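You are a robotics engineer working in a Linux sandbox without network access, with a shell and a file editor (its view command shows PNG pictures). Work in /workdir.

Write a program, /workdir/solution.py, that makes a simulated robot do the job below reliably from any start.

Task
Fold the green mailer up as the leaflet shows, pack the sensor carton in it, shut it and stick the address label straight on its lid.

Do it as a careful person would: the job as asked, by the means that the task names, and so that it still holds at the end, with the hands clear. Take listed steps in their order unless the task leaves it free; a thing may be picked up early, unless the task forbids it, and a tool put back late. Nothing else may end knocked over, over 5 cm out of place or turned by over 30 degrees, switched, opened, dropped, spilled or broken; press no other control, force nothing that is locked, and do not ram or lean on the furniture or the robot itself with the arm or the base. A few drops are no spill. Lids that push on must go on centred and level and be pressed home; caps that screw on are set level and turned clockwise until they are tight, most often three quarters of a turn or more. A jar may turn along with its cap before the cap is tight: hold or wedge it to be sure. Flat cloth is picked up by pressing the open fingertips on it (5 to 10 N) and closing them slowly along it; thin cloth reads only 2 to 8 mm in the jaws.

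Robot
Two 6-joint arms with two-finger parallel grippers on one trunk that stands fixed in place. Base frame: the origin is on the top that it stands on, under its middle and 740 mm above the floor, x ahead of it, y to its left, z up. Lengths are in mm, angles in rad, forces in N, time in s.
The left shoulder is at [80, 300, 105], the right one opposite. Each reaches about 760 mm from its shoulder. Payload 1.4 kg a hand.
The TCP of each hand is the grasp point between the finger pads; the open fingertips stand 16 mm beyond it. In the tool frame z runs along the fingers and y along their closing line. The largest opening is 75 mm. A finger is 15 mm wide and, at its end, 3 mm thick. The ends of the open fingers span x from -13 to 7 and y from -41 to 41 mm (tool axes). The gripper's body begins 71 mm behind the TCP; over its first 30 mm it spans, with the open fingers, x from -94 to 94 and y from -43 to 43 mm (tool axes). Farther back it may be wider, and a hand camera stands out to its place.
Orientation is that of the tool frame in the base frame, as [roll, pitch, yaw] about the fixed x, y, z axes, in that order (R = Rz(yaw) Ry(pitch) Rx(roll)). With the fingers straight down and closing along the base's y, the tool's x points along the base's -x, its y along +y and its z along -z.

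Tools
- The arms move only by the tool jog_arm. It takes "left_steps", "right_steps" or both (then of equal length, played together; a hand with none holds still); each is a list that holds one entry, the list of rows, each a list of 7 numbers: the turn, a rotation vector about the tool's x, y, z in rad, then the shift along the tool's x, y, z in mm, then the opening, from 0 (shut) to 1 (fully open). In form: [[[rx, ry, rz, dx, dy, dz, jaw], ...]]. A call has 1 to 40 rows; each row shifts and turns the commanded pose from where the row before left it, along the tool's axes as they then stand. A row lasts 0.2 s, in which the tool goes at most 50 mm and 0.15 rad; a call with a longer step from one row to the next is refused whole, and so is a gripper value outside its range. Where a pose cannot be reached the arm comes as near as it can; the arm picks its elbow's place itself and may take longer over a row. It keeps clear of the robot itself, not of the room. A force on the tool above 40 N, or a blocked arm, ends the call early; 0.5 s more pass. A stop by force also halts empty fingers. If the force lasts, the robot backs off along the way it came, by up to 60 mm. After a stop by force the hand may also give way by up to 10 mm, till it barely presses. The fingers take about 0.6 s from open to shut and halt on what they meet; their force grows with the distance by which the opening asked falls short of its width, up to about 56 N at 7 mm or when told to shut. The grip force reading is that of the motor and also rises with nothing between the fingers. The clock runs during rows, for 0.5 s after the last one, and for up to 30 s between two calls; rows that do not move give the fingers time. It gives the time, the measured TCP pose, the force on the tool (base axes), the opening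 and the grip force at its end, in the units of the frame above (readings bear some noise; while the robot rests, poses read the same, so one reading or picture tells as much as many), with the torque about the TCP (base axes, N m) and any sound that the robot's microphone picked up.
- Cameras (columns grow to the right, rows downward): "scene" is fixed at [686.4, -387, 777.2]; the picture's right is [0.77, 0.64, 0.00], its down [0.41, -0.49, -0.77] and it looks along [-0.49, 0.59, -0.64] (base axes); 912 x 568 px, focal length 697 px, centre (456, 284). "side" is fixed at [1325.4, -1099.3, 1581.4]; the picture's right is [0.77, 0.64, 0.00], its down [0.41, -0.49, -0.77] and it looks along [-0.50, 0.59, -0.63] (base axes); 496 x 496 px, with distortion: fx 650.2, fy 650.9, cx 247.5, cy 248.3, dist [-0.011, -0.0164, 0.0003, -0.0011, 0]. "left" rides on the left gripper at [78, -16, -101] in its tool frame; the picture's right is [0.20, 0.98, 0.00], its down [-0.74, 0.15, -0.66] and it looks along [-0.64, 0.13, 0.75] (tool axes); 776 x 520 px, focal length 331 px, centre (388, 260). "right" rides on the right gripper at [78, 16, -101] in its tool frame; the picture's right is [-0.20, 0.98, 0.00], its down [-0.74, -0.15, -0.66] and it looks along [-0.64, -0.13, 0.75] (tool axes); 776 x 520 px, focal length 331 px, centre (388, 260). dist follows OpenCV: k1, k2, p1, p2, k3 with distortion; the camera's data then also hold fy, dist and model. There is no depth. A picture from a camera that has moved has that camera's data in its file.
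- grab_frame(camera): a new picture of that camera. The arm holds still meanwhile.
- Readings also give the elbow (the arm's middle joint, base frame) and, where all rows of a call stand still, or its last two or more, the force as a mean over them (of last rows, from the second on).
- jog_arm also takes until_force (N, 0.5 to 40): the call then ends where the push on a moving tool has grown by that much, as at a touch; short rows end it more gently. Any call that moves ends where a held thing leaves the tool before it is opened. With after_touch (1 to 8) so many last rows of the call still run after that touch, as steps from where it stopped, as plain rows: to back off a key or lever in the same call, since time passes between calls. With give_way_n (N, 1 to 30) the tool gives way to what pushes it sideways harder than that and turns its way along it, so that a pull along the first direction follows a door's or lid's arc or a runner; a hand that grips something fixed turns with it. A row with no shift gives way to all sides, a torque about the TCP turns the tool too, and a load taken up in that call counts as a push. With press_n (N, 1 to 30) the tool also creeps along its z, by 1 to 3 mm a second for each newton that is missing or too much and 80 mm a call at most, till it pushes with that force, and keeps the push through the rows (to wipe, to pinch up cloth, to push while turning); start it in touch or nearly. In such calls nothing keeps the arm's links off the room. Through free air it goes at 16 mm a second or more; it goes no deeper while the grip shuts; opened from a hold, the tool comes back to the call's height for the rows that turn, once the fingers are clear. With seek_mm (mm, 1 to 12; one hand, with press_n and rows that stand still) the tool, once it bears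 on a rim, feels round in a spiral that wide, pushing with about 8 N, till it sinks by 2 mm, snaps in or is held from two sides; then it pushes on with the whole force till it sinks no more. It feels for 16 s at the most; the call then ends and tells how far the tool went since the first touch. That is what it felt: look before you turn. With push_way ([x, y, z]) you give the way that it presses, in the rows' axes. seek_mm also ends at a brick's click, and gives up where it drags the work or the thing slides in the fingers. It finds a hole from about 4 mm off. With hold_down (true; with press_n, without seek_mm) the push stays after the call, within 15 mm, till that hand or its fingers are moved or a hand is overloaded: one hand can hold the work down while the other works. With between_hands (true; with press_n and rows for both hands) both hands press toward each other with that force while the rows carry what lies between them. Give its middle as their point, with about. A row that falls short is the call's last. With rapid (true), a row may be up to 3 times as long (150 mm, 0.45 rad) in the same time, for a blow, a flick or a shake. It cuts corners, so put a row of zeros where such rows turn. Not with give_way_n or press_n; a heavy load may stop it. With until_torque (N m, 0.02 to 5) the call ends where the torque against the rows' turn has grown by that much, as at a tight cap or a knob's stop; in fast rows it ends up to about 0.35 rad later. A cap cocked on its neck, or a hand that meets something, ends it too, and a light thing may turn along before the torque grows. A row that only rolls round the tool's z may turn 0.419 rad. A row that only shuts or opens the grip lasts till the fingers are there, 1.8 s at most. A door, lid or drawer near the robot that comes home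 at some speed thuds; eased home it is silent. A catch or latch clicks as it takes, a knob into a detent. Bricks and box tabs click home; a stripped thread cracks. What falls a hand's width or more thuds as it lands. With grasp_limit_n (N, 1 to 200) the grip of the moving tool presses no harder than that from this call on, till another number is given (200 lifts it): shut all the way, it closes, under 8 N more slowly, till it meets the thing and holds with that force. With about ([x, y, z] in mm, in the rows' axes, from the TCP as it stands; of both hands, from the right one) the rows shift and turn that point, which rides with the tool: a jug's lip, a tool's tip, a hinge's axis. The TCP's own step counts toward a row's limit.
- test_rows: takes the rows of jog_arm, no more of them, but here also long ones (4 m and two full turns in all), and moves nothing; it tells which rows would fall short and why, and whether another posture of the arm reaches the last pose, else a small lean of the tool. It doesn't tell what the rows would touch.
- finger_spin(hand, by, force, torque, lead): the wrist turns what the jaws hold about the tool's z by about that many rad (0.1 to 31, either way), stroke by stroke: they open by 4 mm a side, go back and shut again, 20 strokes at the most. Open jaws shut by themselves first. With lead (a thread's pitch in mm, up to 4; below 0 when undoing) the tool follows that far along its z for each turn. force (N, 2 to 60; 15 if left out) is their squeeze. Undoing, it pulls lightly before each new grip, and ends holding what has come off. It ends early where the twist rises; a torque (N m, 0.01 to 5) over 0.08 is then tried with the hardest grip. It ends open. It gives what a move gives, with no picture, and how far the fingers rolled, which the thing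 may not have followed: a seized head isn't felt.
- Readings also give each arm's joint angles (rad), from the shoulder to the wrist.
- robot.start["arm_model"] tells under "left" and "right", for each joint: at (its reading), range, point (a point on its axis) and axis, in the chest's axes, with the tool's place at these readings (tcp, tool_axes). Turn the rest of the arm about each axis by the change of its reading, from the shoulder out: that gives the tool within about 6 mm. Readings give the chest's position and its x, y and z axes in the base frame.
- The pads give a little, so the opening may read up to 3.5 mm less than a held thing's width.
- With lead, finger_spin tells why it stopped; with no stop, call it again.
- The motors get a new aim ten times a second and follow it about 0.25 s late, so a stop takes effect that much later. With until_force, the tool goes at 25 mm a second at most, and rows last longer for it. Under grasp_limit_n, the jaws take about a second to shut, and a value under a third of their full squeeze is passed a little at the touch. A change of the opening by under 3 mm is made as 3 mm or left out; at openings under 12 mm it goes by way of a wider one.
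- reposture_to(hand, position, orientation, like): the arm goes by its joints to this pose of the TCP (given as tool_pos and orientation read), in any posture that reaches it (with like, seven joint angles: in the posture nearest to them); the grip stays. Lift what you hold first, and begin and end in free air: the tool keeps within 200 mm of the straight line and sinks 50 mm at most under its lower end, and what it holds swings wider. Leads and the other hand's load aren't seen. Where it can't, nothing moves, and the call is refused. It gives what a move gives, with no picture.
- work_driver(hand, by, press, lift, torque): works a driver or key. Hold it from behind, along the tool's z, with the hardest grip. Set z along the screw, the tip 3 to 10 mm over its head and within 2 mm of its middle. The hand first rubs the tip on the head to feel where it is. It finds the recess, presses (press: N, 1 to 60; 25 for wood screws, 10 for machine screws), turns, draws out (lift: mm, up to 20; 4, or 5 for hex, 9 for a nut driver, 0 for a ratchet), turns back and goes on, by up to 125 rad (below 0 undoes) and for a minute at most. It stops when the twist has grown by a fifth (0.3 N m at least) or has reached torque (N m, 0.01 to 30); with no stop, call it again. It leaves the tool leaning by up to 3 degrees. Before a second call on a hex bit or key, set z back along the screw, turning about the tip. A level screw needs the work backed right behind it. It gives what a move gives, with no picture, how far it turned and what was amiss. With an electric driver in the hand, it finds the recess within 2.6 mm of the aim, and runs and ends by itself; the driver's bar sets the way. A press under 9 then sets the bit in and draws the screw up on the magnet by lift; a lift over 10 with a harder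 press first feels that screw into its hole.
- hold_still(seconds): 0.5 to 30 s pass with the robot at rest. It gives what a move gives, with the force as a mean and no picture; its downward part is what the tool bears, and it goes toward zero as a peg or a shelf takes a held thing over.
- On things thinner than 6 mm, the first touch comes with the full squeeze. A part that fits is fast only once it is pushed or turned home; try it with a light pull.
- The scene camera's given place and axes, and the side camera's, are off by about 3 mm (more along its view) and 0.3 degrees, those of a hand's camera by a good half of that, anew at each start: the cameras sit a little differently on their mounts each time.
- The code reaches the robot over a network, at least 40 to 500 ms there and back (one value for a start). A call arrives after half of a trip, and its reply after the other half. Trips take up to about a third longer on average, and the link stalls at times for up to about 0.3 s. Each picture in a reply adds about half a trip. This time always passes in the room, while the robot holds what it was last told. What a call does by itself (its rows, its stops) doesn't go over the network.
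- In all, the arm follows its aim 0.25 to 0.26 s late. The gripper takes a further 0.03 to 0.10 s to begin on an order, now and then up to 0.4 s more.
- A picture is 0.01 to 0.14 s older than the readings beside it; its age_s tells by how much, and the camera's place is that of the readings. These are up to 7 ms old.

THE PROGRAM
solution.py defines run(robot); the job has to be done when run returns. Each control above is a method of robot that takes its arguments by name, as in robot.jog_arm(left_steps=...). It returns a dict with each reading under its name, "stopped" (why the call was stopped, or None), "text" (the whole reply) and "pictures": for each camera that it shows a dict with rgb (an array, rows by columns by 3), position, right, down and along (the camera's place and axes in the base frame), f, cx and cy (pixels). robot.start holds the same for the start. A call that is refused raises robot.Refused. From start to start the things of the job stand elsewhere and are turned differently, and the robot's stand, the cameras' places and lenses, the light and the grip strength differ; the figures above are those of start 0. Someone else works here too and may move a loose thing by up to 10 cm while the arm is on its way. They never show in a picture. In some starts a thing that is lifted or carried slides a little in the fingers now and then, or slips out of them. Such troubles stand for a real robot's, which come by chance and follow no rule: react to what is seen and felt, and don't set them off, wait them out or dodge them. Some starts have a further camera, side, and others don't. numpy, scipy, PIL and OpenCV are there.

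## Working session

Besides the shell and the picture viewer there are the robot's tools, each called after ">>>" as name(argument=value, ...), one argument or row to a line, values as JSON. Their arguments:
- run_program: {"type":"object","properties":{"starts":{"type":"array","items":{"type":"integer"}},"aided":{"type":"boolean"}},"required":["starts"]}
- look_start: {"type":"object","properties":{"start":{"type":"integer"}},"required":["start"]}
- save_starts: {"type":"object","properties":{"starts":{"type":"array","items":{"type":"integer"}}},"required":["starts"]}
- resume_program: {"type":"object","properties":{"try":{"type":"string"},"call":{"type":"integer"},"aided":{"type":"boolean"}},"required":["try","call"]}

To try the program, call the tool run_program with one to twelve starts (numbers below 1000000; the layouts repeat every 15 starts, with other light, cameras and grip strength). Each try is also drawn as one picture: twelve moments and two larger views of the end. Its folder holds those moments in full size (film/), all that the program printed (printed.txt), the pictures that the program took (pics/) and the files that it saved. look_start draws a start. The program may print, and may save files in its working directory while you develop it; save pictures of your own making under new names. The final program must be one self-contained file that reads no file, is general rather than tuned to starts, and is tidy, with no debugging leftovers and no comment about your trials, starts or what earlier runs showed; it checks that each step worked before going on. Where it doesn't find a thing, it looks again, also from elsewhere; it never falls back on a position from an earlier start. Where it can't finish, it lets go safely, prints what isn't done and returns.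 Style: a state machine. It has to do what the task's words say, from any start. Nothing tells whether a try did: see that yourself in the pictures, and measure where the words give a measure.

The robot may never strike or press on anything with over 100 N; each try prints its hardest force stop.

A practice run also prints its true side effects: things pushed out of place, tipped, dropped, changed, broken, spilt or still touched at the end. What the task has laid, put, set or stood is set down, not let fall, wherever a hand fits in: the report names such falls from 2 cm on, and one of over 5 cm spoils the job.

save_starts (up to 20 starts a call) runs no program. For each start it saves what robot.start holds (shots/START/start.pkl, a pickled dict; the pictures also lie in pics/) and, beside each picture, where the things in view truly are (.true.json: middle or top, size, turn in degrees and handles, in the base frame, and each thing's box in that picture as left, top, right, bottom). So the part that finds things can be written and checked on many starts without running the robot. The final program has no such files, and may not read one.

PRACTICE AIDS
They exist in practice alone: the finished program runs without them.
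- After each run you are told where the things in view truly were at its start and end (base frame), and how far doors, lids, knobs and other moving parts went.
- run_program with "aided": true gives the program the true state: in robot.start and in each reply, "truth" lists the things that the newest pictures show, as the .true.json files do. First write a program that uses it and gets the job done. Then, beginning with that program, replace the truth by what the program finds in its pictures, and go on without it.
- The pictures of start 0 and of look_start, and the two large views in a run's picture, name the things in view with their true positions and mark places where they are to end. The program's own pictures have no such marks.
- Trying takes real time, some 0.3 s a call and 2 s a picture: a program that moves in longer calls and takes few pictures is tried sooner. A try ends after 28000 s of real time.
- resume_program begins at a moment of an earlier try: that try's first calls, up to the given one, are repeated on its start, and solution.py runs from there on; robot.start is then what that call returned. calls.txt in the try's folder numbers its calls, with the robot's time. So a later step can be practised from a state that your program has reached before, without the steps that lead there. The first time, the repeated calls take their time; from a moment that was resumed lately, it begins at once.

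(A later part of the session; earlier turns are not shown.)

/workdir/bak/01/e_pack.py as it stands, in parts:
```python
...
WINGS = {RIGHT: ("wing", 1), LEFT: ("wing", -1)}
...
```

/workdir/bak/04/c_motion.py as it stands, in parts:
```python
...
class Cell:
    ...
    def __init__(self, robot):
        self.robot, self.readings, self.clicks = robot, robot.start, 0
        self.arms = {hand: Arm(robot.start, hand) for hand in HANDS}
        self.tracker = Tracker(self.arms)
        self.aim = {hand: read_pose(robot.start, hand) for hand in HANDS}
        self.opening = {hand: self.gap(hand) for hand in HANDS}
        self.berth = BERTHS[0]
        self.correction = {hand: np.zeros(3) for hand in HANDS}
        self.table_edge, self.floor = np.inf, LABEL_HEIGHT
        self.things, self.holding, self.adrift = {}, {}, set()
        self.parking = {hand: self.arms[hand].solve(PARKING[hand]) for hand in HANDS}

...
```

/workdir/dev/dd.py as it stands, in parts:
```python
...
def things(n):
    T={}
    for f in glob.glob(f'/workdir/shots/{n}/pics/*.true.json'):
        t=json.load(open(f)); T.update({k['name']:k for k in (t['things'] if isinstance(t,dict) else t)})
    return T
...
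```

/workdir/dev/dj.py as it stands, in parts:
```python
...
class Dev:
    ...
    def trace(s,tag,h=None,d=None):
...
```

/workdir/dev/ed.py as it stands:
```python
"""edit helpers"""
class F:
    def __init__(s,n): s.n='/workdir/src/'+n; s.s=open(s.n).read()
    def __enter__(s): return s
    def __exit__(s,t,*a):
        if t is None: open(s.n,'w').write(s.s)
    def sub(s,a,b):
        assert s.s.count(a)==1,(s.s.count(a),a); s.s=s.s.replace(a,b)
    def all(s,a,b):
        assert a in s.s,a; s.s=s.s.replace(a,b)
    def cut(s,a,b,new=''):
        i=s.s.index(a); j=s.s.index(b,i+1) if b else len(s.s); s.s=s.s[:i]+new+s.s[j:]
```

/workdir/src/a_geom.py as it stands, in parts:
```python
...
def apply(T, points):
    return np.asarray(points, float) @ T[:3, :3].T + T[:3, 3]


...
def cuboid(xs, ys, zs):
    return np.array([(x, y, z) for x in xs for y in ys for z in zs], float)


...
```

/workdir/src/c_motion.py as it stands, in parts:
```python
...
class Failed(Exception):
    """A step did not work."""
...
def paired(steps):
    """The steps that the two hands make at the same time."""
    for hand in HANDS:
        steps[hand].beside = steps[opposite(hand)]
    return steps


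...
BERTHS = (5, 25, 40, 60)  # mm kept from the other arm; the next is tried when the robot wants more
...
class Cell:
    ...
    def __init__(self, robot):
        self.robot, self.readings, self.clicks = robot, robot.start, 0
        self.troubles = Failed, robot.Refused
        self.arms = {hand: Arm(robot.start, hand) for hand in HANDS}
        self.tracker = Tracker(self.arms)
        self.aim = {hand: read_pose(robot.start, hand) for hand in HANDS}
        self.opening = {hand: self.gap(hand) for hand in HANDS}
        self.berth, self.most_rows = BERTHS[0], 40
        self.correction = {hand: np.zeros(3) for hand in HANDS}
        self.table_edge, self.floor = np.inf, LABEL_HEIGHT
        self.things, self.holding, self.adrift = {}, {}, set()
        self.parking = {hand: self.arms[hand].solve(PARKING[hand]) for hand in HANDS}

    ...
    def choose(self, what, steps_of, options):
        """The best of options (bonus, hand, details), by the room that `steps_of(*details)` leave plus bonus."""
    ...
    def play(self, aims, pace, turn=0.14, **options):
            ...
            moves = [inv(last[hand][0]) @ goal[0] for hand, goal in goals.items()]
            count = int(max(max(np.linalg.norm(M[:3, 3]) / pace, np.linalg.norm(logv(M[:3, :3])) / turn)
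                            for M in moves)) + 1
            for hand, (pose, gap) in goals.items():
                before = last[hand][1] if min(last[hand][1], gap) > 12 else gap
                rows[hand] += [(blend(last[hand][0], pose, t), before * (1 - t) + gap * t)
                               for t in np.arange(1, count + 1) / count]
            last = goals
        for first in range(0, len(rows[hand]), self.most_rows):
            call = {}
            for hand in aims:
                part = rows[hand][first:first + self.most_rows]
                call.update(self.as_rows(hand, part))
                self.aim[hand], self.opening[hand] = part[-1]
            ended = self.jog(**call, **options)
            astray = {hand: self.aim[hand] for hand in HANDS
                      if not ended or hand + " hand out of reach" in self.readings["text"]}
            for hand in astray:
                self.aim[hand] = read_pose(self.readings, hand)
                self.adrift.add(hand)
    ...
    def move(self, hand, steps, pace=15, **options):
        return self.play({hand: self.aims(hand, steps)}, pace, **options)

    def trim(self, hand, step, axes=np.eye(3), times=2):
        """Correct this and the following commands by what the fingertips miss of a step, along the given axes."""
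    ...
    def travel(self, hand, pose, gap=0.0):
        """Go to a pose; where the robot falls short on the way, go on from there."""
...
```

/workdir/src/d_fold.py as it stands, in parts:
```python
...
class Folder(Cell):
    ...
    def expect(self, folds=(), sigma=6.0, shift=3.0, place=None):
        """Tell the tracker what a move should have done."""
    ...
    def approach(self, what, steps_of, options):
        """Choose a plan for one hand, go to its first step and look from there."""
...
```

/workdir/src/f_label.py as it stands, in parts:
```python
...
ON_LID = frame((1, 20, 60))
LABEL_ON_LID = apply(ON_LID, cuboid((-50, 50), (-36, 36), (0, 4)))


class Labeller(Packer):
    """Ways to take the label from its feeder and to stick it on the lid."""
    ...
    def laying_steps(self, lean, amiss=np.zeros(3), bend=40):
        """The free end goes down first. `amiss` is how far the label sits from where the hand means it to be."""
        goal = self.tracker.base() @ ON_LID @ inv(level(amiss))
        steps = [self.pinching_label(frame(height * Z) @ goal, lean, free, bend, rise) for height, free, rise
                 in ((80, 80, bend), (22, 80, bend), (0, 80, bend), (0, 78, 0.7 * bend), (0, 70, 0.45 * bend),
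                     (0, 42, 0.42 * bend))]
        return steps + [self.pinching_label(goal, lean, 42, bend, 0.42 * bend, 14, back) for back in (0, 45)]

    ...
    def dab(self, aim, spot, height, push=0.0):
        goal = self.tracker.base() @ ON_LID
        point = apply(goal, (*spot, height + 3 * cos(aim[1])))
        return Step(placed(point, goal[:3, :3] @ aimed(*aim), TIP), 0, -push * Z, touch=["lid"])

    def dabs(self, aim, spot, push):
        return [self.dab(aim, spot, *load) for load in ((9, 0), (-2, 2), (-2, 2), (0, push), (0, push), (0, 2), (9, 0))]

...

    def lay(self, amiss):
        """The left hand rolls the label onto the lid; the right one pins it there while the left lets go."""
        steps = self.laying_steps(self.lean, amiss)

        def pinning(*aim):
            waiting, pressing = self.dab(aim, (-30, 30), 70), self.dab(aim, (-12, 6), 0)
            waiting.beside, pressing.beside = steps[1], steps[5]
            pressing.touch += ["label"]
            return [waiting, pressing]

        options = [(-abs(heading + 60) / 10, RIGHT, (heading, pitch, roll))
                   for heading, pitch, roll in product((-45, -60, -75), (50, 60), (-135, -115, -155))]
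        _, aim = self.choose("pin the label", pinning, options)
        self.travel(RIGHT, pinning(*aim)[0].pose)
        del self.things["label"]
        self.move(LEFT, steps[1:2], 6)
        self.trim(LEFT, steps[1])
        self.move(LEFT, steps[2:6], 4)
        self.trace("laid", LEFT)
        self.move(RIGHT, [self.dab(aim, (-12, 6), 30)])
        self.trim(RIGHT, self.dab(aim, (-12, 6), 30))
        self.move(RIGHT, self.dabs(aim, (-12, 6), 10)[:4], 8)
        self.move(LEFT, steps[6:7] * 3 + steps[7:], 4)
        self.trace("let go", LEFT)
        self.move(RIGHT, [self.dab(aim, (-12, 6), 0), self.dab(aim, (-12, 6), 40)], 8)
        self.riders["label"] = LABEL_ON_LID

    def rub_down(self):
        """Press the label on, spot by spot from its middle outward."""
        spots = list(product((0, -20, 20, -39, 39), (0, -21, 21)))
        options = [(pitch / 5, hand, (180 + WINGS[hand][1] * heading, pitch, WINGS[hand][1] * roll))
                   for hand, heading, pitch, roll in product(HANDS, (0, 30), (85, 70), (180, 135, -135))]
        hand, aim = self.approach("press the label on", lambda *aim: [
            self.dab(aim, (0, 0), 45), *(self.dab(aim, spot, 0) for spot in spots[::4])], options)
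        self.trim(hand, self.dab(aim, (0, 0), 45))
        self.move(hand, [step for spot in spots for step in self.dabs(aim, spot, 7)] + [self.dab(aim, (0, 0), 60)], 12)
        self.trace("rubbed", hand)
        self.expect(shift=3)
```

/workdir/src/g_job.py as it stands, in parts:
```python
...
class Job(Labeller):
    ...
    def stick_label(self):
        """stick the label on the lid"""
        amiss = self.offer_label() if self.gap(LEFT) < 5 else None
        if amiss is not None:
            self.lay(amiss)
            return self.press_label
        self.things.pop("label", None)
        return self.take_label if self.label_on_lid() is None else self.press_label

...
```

```bash
cd /workdir; cat src/e_pack.py
```

```text
from d_fold import *


# ---------------------------------------------------------------- packing and shutting

STOP = 27     # degrees: the lid, when a half-bent wing stands on its side wall
FOLDED = 150  # degrees: the tuck flap, pinched onto the lid
LEAN = 45     # degrees between the fingers and the wing that they lead down
SHUT = {"lid": 91, "tuck": 89, **{wing: 89 for wing in WINGS.values()}}


class Packer(Folder):
    """Ways to pack the carton and to shut the lid over it."""

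    def note_carton(self, place):
        self.carton = place
        self.things["carton"] = apply(level(place), block(CARTON_CORNERS[0], CARTON_CORNERS[-1]))

    def carton_steps(self, lean, flip, turn, tilt, shift, slip=0.0):
        """The carton goes in tilted, so that the hand keeps off the open lid."""
        hold = placed((0, 0, 19), attitude(vec(sin(lean), 0, -cos(lean)), flip * X), TIP)
        goal = self.tracker.base() @ frame((shift, 0, CARD + CARTON[1] / 2 * sin(tilt)), rot(Y, tilt) @ rot(Z, turn))
        start, end = level(self.carton) @ hold, goal @ frame(-slip * X) @ hold
        lifted, over = frame(78 * Z) @ start, frame(goal[:3, 2] * 74) @ end
        touch = ["carton", "base"]
        return [Step(frame(55 * Z) @ start, 75), Step(start, 75, touch=touch),
                *(Step(blend(lifted, over, t), CARTON[1], touch=touch) for t in np.linspace(0, 1, 6)),
                Step(end, CARTON[1] + 5, frames=self.posed({"lid": -14}), touch=touch)]

    def carry(self, hand, steps, pace):
        self.move(hand, [Step(step.pose) for step in steps], pace)
        if not 47 < self.gap(hand) < 62:
            raise Failed("the carton is not in the fingers")

    def pack(self):
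        options = [(-abs(lean) / 10 - abs(tilt - 9) / 2, hand, (lean, flip, turn, tilt, shift))
                   for hand, lean, flip, turn, tilt, shift
                   in product(HANDS, (0, 15, -15), SIDES, (90, -90), (5, 8, 11), (-8, -4, 0, 4))]
        hand, details = self.approach("pack the carton", self.carton_steps, options)
        self.tracker.hide_robot(self.views[0])
        place, sure = fit_carton(self.views[0], level, [self.carton])
        if not sure or np.abs(place - self.carton).max() > 20:
            raise Failed("the carton is not where it was")
        self.note_carton(place)
        steps = self.carton_steps(*details)
        self.move(hand, steps[:1])
        self.trim(hand, steps[0])
        self.move(hand, steps[1:2], 12)
        self.set_gap(hand, 0, grasp_limit_n=30)
        self.trace("gripped", hand)
        del self.things["carton"]
        try:
            self.carry(hand, steps[2:-1], 20)
            held = self.pose(hand) @ inv(steps[1].pose) @ level(place)
            self.look(hand, covering=[apply(held, CARTON_CORNERS * 1.2)])
            self.tracker.hide_robot(self.views[0])
            slip, sure = fit_carton(self.views[0], lambda n: held @ frame((n[0], 0, n[1] / 2), rot(Y, n[2] / 2)),
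                                    [np.zeros(3)])
            self.trace("over", hand, (slip, sure))
            *_, over, down = self.carton_steps(*details, slip[0] * sure)
            self.carry(hand, [over], 10)
            self.trim(hand, over)
            self.carry(hand, [down], 10)
            self.trace("down", hand)
            if self.pose(hand)[2, 3] > down.pose[2, 3] + 22:
                raise Failed("the carton caught on a wall")
        except Failed:
            if self.gap(hand) > 20:
                self.move(hand, [Step(step.pose) for step in steps[-2:0:-1]])
                self.draw_off(hand, 75, 55)
            raise
        self.draw_off(hand, CARTON[1] + 6, 70)
        self.riders["carton"] = apply(level(vec(0, 0, 90), CARD), CARTON_CORNERS)
        self.expect(shift=4)
        self.look(hand)

    # The flaps of the lid spring back too far to enter by themselves. The first hand bends its wing far over,
    # so that it stays nearly square. The second leans the lid on its own half-bent wing while the first folds
    # the tuck flap onto the lid; then it bends that wing square, and both lead the lid down.

    def wing_step(self, hand, lean, folds, place=None, gap=0.0, back=0.0, push=0.0):
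        wing, frames = WINGS[hand], self.posed(folds, place)
        step = self.grip_step(wing, ((-192, wing[1] * 110), wing[1] * lean, wing[1]), frames, gap, force=-push * Z)
        step.pose = step.pose @ frame(-back * Z)
        step.point = apply(inv(step.pose), apply(frames["lid"], (-188, wing[1] * 77, 0)))
        return step

    def wing_phases(self, first, turn):
        """Runs of steps for both hands, each with the seconds to wait after it.

        The mailer is swung aside by `turn` while the first wing is bent farthest.
        """
        second, side, start = opposite(first), WINGS[first][1], self.tracker["base"].copy()
        rests, goal = [self.tracker.angle(WINGS[hand]) for hand in (first, second)], self.station(-25 * side)
        lid = max(0, self.tracker.angle("lid"))

        def stage(angles, moved=1.0, swung=0.0, gaps=(0, 0), back=0.0, lean=25):
            folds = {"lid": lid * (1 - moved), "tuck": -8, WINGS[first]: angles[0], WINGS[second]: angles[1]}
            place = start + (goal - start) * moved + side * swung * turn * Z
            return paired({first: self.wing_step(first, 26, folds, place, gaps[0], back),
                           second: self.wing_step(second, lean, folds, place, gaps[1], back)})

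        over = ((30, 0.2, 0), (60, 0.5, 0.1), (86, 0.8, 0.4), (112, 1, 0.7), (130, 1, 0.9), (144, 1, 1))
        return [([stage(rests, 0, 0, (24, 24), 40), stage(rests, 0, 0, (24, 24))], 0),
                ([stage(rests, 0)], 0),
                ([stage((max(angle, rests[0]), 0), moved, swung) for angle, moved, swung in over], 6),
                ([stage((115, 0), 1, 0.7), stage((95, 0), 1, 0.3), stage((84, 0))], 0),
                ([stage((84, 0), gaps=(0, 16), lean=lean) for lean in (25, 25, 25, LEAN)], 0),
                ([stage((84, 0), lean=LEAN)], 0),
                ([stage((84, angle), lean=LEAN) for angle in (25, 50, 70, 86)], 3),
                ([stage((84, angle), lean=LEAN) for angle in (66, 48)], 0)]

    def together(self, stages, pace, **options):
        if not self.play({hand: self.aims(hand, [stage[hand] for stage in stages]) for hand in HANDS}, pace, **options):
            raise Failed("the hands were stopped at the lid")
        self.trace("together", LEFT)
        self.trace("", RIGHT)
        if any(stages[-1][hand].gap == 0 and not 1 < self.gap(hand) < 6 for hand in HANDS):
            raise Failed("a wing is not in the fingers")

    def crease_wings(self, first):
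        """Ends with the second hand still gripping its wing."""
        def stages_of(turn):
            return [stage for stages, _ in self.wing_phases(first, turn) for stage in stages]

        _, details = self.choose("crease the wings", stages_of, [(-turn / 5, None, (turn,)) for turn in (22, 28, 34)])
        self.trace("wings", None, details)
        for hand in HANDS:
            self.arrive(hand, [stages_of(*details)[0][hand]])
        for stages, seconds in self.wing_phases(first, *details):
            self.together(stages, 12, grasp_limit_n=GRIP)
            if seconds:
                self.wait(seconds)
        self.draw_off(first, 20, 45)
        self.expect({"lid": 0, "tuck": 0, WINGS[first]: 82, WINGS[opposite(first)]: 48}, 5, 5,
                    self.station(-25 * WINGS[first][1]))

    def lean_lid(self, hand):
        self.move(hand, [self.wing_step(hand, LEAN, {"lid": lid, WINGS[hand]: 47}, push=8)
                         for lid in (0, 10, 20, STOP + 2)], 8)
        self.trace("leans", hand)
        self.expect({"lid": STOP}, 3, 4)
        self.holding[hand] = self.aim[hand], 20
        self.look(opposite(hand))

    def straddle(self, aim, folds, reach, gap, push=0.0, down=0.0, tilt=None):
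        """One fingertip is on the tuck flap, `reach` from its crease, and pushes it; the other is over the lid."""
        side, across, lean, flip = aim
        frames, slope = self.posed(folds), folds["lid"] + folds["tuck"]
        tilt = max(0, slope - folds["tuck"] / 2 - 92) if tilt is None else tilt
        R = self.tracker.base()[:3, :3] @ rot(Y, tilt)
        along, closing = R @ vec(0, -side * sin(lean), -cos(lean)), R @ (flip * X)
        front = TIP + flip * Y * (gap / 2 + np.interp(slope - tilt, (60, 120), (3, 0)))
        point = apply(frames["tuck"], (-225 - reach, side * across, 0)) + R @ Z * 6 * sin(lean)
        return Step(placed(point, np.array([cross(closing, along), closing, along]).T, front), gap,
                    push * frames["tuck"][:3, 2] - down * Z, front, frames=frames, touch=["lid", "tuck"])

    def pushing_tuck(self, aim, angle, push=0.0):
        return self.straddle(aim, {"lid": self.tracker.angle("lid"), "tuck": angle},
                             np.interp(angle, (0, 90), (41, 37)), np.interp(angle, (70, 105), (56, 50)), push)

    def pinching_tuck(self, aim, folds, down):
        return self.straddle(aim, folds, 35, 70 * cos(folds["tuck"] / 2) + 4, down=down)

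    def tuck_steps(self, *aim):
        rest, lid = self.tracker.angle("tuck"), self.tracker.angle("lid")
        steps = [self.pushing_tuck(aim, angle) for angle in (rest - 30, *np.linspace(rest, 105, 4))]
        steps[0].frames = self.posed()
        return steps + [self.pinching_tuck(aim, {"lid": lid, "tuck": angle}, 2) for angle in (125, FOLDED)]

    def fold_tuck(self, hand):
        """The fingertip follows the flap round, pushing the harder the less it gives; then the fingers pinch it."""
        side = WINGS[hand][1]
        options = [(lean + across, hand, (side, across, lean, side)) for across, lean in product((25, 32), (43, 47))]
        _, aim = self.approach("fold the tuck flap", self.tuck_steps, options)
        steps = self.tuck_steps(*aim)
        self.trim(hand, steps[0])
        crease = frame((225, 0, -CARD / 2)) @ inv(self.posed()["lid"])
        angle, push = self.tracker.angle("tuck"), 2.0
        for _ in range(24):
            step = self.pushing_tuck(aim, angle + 12, push)
            self.move(hand, [step], 8, grasp_limit_n=GRIP)
            along, _, out = apply(crease @ self.pose(hand), step.point)
            gained = np.degrees(np.arctan2(out, -along)) + 5 - angle
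            angle += max(0, gained)
            push = np.clip(push + (11 - gained) / 8, 1, 12)
            self.trace("tuck %.0f r %.0f f %.1f" % (angle, np.hypot(along, out), push), hand)
            if angle > 102:
                break
        else:
            raise Failed("the tuck flap did not give")
        steps[-2].force = step.force / 2
        self.move(hand, steps[-2:], 8)
        self.trace("pinched", hand)
        self.expect({"tuck": FOLDED}, 6, 2)
        return aim

    def lowering_stages(self, first, aim):
        second = opposite(first)

        def stage(lid, wing, down, push=0.0, gap=0.0, back=0.0):
            folds = {"lid": lid, "tuck": FOLDED, WINGS[second]: wing}
            return paired({first: self.pinching_tuck(aim, folds, down),
                           second: self.wing_step(second, LEAN, folds, None, gap, back, push)})

        return [stage(STOP, 47, 2, 2), stage(STOP, 62, 2, 1), stage(STOP, 78, 2, 1), stage(STOP, 93, 2, 1), stage(29, 93, 3, 1),
                stage(31, 91, 5, 2), stage(37, 90, 5, 2), *(stage(37, 90, 5, 0, 16, back) for back in (0, 0, 0, 50))]

    def bearing_on_lid(self, aim, lid, tilt, gap, push):
        """The fingertip that was over the lid pushes it down; the other one is off the flap."""
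        step = self.straddle(aim, {"lid": lid, "tuck": 100}, 35, gap, down=push, tilt=tilt)
        side, across, lean, flip = aim
        step.point = TIP - flip * Y * gap / 2
        point = apply(step.frames["lid"], (-190, side * across, 0)) + 6 * sin(lean) * Z
        step.pose = placed(point, step.pose[:3, :3], step.point)
        return step

    def shutting_steps(self, aim):
        """The pinch is eased as the lid sinks, which lets the flap out behind the front wall. Then the hand
        rocks back about the fingertip on the lid, and that presses it home."""
        return ([self.pinching_tuck(aim, {"lid": lid, "tuck": tuck}, push)
                 for lid, tuck, push in ((48, FOLDED, 5), (58, 146, 6), (66, 137, 6), (73, 124, 6))],
                [self.bearing_on_lid(aim, *stage) for stage in
                 ((74, 30, 39, 6), (75, 17, 44, 6), (78, 5, 50, 6), (84, 5, 52, 7), (92, 5, 54, 8))])

    def shut_lid(self, first, aim):
        stages = self.lowering_stages(first, aim)
        del self.holding[opposite(first)]
        self.together(stages[:7], 8)
        self.together(stages[7:], 10)
        sinking, pressing = self.shutting_steps(aim)
        self.move(first, sinking, 6)
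        self.trace("sunk", first)
        self.trim(first, sinking[-1], np.eye(3)[2:])
        self.trace("trimmed", first)
        self.move(first, pressing[:3], 5, turn=0.07)
        self.trace("rocked", first)
        self.move(first, pressing[3:], 5)
        self.trace("down", first)
        self.riders.clear()
        self.bear_and_leave(first, pressing[-1])

    def bear_and_leave(self, hand, step):
        self.bear(hand, -10 * Z)
        self.trace("pressed", hand)
        self.wait(8)
        self.correction[hand][:] = 0
        self.move(hand, [Step(frame(height * Z) @ step.pose, step.gap) for height in (8, 45)], 8)
        self.trace("off", hand)
        self.expect(SHUT, 3, 4)
        self.look(hand)

    def closing_steps(self, heading, pitch, roll):
        R, lid = self.tracker.base()[:3, :3] @ aimed(180 + heading, pitch, roll), self.tracker.angle("lid")
        steps = []
        for angle, push in [(lid - 15, 0), *((angle, 6) for angle in np.linspace(lid, 92, 4))]:
            frames = self.posed({"lid": angle, "tuck": 90})
            steps.append(Step(self.touching("lid", (-205, 0), R, frames), force=-push * Z,
                              frames=self.posed({"lid": max(angle, lid)}), touch=["lid", "tuck"]))
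        return steps

    def press_lid(self):
        options = [(pitch / 10 - heading / 10, hand, (WINGS[hand][1] * heading, pitch, WINGS[hand][1] * roll))
                   for hand, heading, pitch, roll in product(HANDS, (0, 30), (85, 70, 55), (180, 135, -135))]
        hand, details = self.approach("press the lid home", self.closing_steps, options)
        steps = self.closing_steps(*details)
        self.move(hand, steps, 6)
        self.trace("down", hand)
        self.bear_and_leave(hand, steps[-1])
```

```bash
cd /workdir/dev; cat > /tmp/e1.py <<'E'
from ed import F
with F('c_motion.py') as f:
    f.all('self.most_rows]','40]'); f.all('self.most_rows):','40):')
    f.sub('self.berth, self.most_rows = BERTHS[0], 40','self.berth = BERTHS[0]')
with F('f_label.py') as f:
    f.sub("for back in (0, 45)]","for back in (0, 45, 100)]")
    f.sub('''LABEL_ON_LID = apply(ON_LID, cuboid((-50, 50), (-36, 36), (0, 4)))
''','''LABEL_ON_LID = apply(ON_LID, cuboid((-50, 50), (-36, 36), (0, 4)))
PIN = (-12, 6)  # the spot of the label that is pressed first
SPOTS = list(product((20, 39, 0, -20, -39), (0, -21, 21)))
''')
    f.cut('    def lay(self, amiss):',None,'''    def lay(self, amiss):
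        """The left hand rolls the label onto the lid; the right one pins it there while the left lets go,
        and then presses it on."""
        steps = self.laying_steps(self.lean, amiss)

        def pinning(*aim):
            places = [((-30, 30), 70, 1), (PIN, 0, 5), *((spot, 0, -1) for spot in SPOTS[4:6] + SPOTS[-2:])]
            return [paired({RIGHT: self.dab(aim, spot, height), LEFT: steps[index]})[RIGHT]
                    for spot, height, index in places]

        options = [(-abs(heading + 60) / 10, RIGHT, (heading, pitch, roll))
                   for heading, pitch, roll in product((-45, -60, -75), (50, 60), (-135, -115, -155))]
        _, aim = self.choose("pin the label", pinning, options)
        self.trace("pin", None, aim)
        self.travel(RIGHT, pinning(*aim)[0].pose)
        del self.things["label"]
        self.move(LEFT, steps[1:2], 6)
        self.trim(LEFT, steps[1])
        self.move(LEFT, steps[2:6], 4)
        self.trace("laid", LEFT)
        self.move(RIGHT, [self.dab(aim, PIN, 30)])
        self.trim(RIGHT, self.dab(aim, PIN, 30))
        self.move(RIGHT, self.dabs(aim, PIN, 10)[:4], 8)
        self.move(LEFT, steps[6:7] * 3 + steps[7:8], 4)
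        self.move(LEFT, steps[8:], 30)
        self.trace("let go", LEFT)
        self.riders["label"] = LABEL_ON_LID
        self.move(RIGHT, self.dabs(aim, PIN, 10)[-2:], 8)
        self.press_spots(RIGHT, aim)

    def press_spots(self, hand, aim):
        for spot in SPOTS:
            if not self.move(hand, self.dabs(aim, spot, 7), 12):
                raise Failed("the hand was stopped on the label")
        self.move(hand, [self.dab(aim, SPOTS[-1], 60)])
        self.trace("rubbed", hand)
        self.expect(shift=3)

    def rub_down(self):
        options = [(pitch / 5, hand, (180 + WINGS[hand][1] * heading, pitch, WINGS[hand][1] * roll))
                   for hand, heading, pitch, roll in product(HANDS, (0, 30), (85, 70), (180, 135, -135))]
        hand, aim = self.approach("press the label on", lambda *aim: [
            self.dab(aim, (0, 0), 45), *(self.dab(aim, spot, 0) for spot in SPOTS[::4])], options)
        self.trim(hand, self.dab(aim, (0, 0), 45))
        self.press_spots(hand, aim)
''')
    f.sub('''0, -push * Z, touch=["lid"])''','''0, -push * Z, touch=["lid", "label"])''')
with F('g_job.py') as f:
    f.sub('''            self.lay(amiss)
            return self.press_label
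''','''            self.lay(amiss)
            return self.check_label
''')
E
PYTHONPATH=. python3 /tmp/e1.py; cat dds.sh; cat dd.py 2>/dev/null | head -60; ls
```

```text
#!/bin/bash
# compact dry runs
for n in "$@"; do echo $n; done | xargs -P2 -I{} sh -c 'python3 dd.py {} > /tmp/dd_{}.txt 2>&1'
for n in "$@"; do python3 - $n <<'P'
import sys,re
o=[]
for l in open(f'/tmp/dd_{sys.argv[1]}.txt'):
    m=re.match(r'\s+room (\S+) (\w+) \w+ (\w+)',l)
    if m: o.append(f'{m[2][:4]}{m[3][:1].upper()}{m[1]}')
    elif l.startswith(('Trying','Not','Done','robot','Trace','  DRY')) or 'Error' in l: o.append('<'+l.strip()[-60:]+'>')
print(sys.argv[1],*o[:48])
P
done
"""dry run of the whole job: python3 dd.py starts..."""
from dj import *
import dry
EDGE={2:355,11:350}
class Dry(J):
    def view(s,*a): return None
    def look(s,*a,**k): s.views=[None,None]
    def survey(s):
        if s.resume: return super().survey()
        p=s.robot; s.table_edge=s.edge; s.tracker.reset('base',p.base(),1); T=s.T
        s.cplace=vec(*T['sensor carton']['centre'][:2],T['sensor carton']['yaw']); s.lplace=vec(*T['address label']['centre'][:2],T['address label']['yaw']-90,75)
        for pl in (s.cplace,s.lplace): s.view_from_above(pl[:3]*(1,1,0)); print('  view',s.pose(LEFT)[:3,3],s.pose(RIGHT)[:3,3])
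        s.note_carton(s.cplace); s.note_label(s.lplace); s.floor=0; s.calibrate(LEFT,4); s.calibrate(RIGHT,3); return s.lift_front
    def seek(s,what,f,v): return (s.tracker['base'] if 'carton' in s.riders else s.cplace) if 'carton' in what else s.lplace,None
    def pack(s):
        Tracker.hide_robot=lambda *v:0
        e_pack.fit_carton=lambda v,at,seeds:(seeds[0],True); super().pack()
    def carry(s,hand,steps,pace): s.move(hand,[Step(t.pose) for t in steps],pace)
    def peel(s):
        f_label.find_label=lambda v:(None,False); f_label.fit_label=lambda *a:(np.zeros(3),True); Tracker.hide_robot=Tracker.update=lambda *v:0; super().peel()
    def set_gap(s,hand,gap,**o):
        s.clicks+=2; return super().set_gap(hand,gap,**o)
    def aims(s,hand,steps): return super().aims(hand,[Step(t.pose,t.gap) for t in steps])
    def choose(s,what,steps_of,options):
        h,d=super().choose(what,steps_of,options); r=s.rate(h,steps_of(*d),-99); print(f'   room {r:.0f} {what}')
        if r<4:
            import prim; prim.explain(s,steps_of,[(0,h,d)])
        return h,d
def things(n):
    T={}
    for f in glob.glob(f'/workdir/shots/{n}/pics/*.true.json'):
        t=json.load(open(f)); T.update({k['name']:k for k in (t['things'] if isinstance(t,dict) else t)})
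    return T
if __name__=='__main__':
    for n in map(int,sys.argv[1:]):
        Dry.edge=EDGE.get(n,398); Dry.T={'address label':dict(centre=[110,565,75],yaw=90),'sensor carton':dict(centre=[120,-90,16],yaw=90),**things(n)}; f=dry.fake(f's{n}'); t0=time.time(); print('START',n); main(f,cls=Dry); print('robot s',f.rows*.2,'cpu',round(time.time()-t0))
__pycache__
cal.pkl
cal.py
dd.py
dds.sh
des.py
dj.py
dp.py
dry.py
ed.py
exp.py
flat.py
h.py
hand.py
lib.py
lk.py
lr.py
lrc.py
mont.py
o1.txt
o2.txt
old_a_geom.txt
old_b_vision.txt
old_dj.txt
old_e_pack_f2.txt
old_e_pack_squeeze.txt
old_e_pack_wedge.txt
prim.py
rolls.py
sm.sh
t1.py
t10.py
t11.py
t12.py
t2.py
t20.py
t21.py
t22.py
t23.py
t24.py
t25.py
t3.py
t30.py
t31.py
t32.py
t4.py
t40.py
t41.py
t42.py
t43.py
t44.py
t45.py
t46.py
t47.py
t48.py
t5.py
t50.py
t51.py
t52.py
t53.py
t54.py
t55.py
t56.py
t57.py
t58.py
t6.py
t60.py
t61.py
t62.py
t63.py
t7.py
t70.py
t71.py
t72.py
t8.py
t9.py
tf.py
tf0.py
tf2.py
tr.sh
tv.py
tv2.py
tvd.py
tvp.py
x1.py
```

```bash
cd /workdir/dev; export OMP_NUM_THREADS=1; time ./dds.sh 0 2 3 11 | cut -c1-700; grep -h -A1 'pin the label' /tmp/dd_{0,2,3,11}.txt | cut -c1-200
```

```text
0 slidB20 liftF10 dragM0 foldF3 holdB4 raisB16 takeM6 foldB11 takeM11 foldE6 foldE4 takeM9 foldE6 foldE3 tipM17 takeM11 rollA5 tipM15 takeM5 rollA6 packC1 creaW1 foldT6 takeL13 pinL10 <Done.> <robot s 651.8000000000001 cpu 28>
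2 slidB13 liftF9 dragM16 foldF2 holdB4 raisB14 takeM5 foldB15 takeM7 foldE5 foldE3 takeM9 foldE5 foldE3 tipM14 takeM7 rollA5 tipM16 takeM1 rollA6 packC1 creaW1 foldT6 takeL14 pinL10 <Done.> <robot s 651.2 cpu 36>
3 slidB11 liftF7 dragM15 foldF3 holdB4 raisB16 takeM6 foldB11 takeM11 foldE6 foldE4 takeM9 foldE6 foldE3 tipM17 takeM11 rollA5 tipM15 takeM5 rollA6 packC1 creaW1 foldT6 takeL13 pinL10 <Done.> <robot s 632.4000000000001 cpu 31>
11 slidB8 liftF10 liftF12 dragM7 foldF2 holdB4 raisB14 takeM5 foldB16 takeM7 foldE5 foldE3 takeM8 foldE2 foldE3 tipM13 takeM7 rollA5 tipM16 takeM1 rollA6 packC1 creaW1 foldT6 takeL14 pinL10 <Done.> <robot s 674.6 cpu 36>
   room 10 pin the label
  pin (-75,50,-135) 
--
   room 10 pin the label
  pin (-75,50,-115) 
--
   room 10 pin the label
  pin (-75,50,-135) 
--
   room 10 pin the label
  pin (-75,50,-115) 
real	1m13.190s
user	2m11.053s
sys	0m1.046s
```

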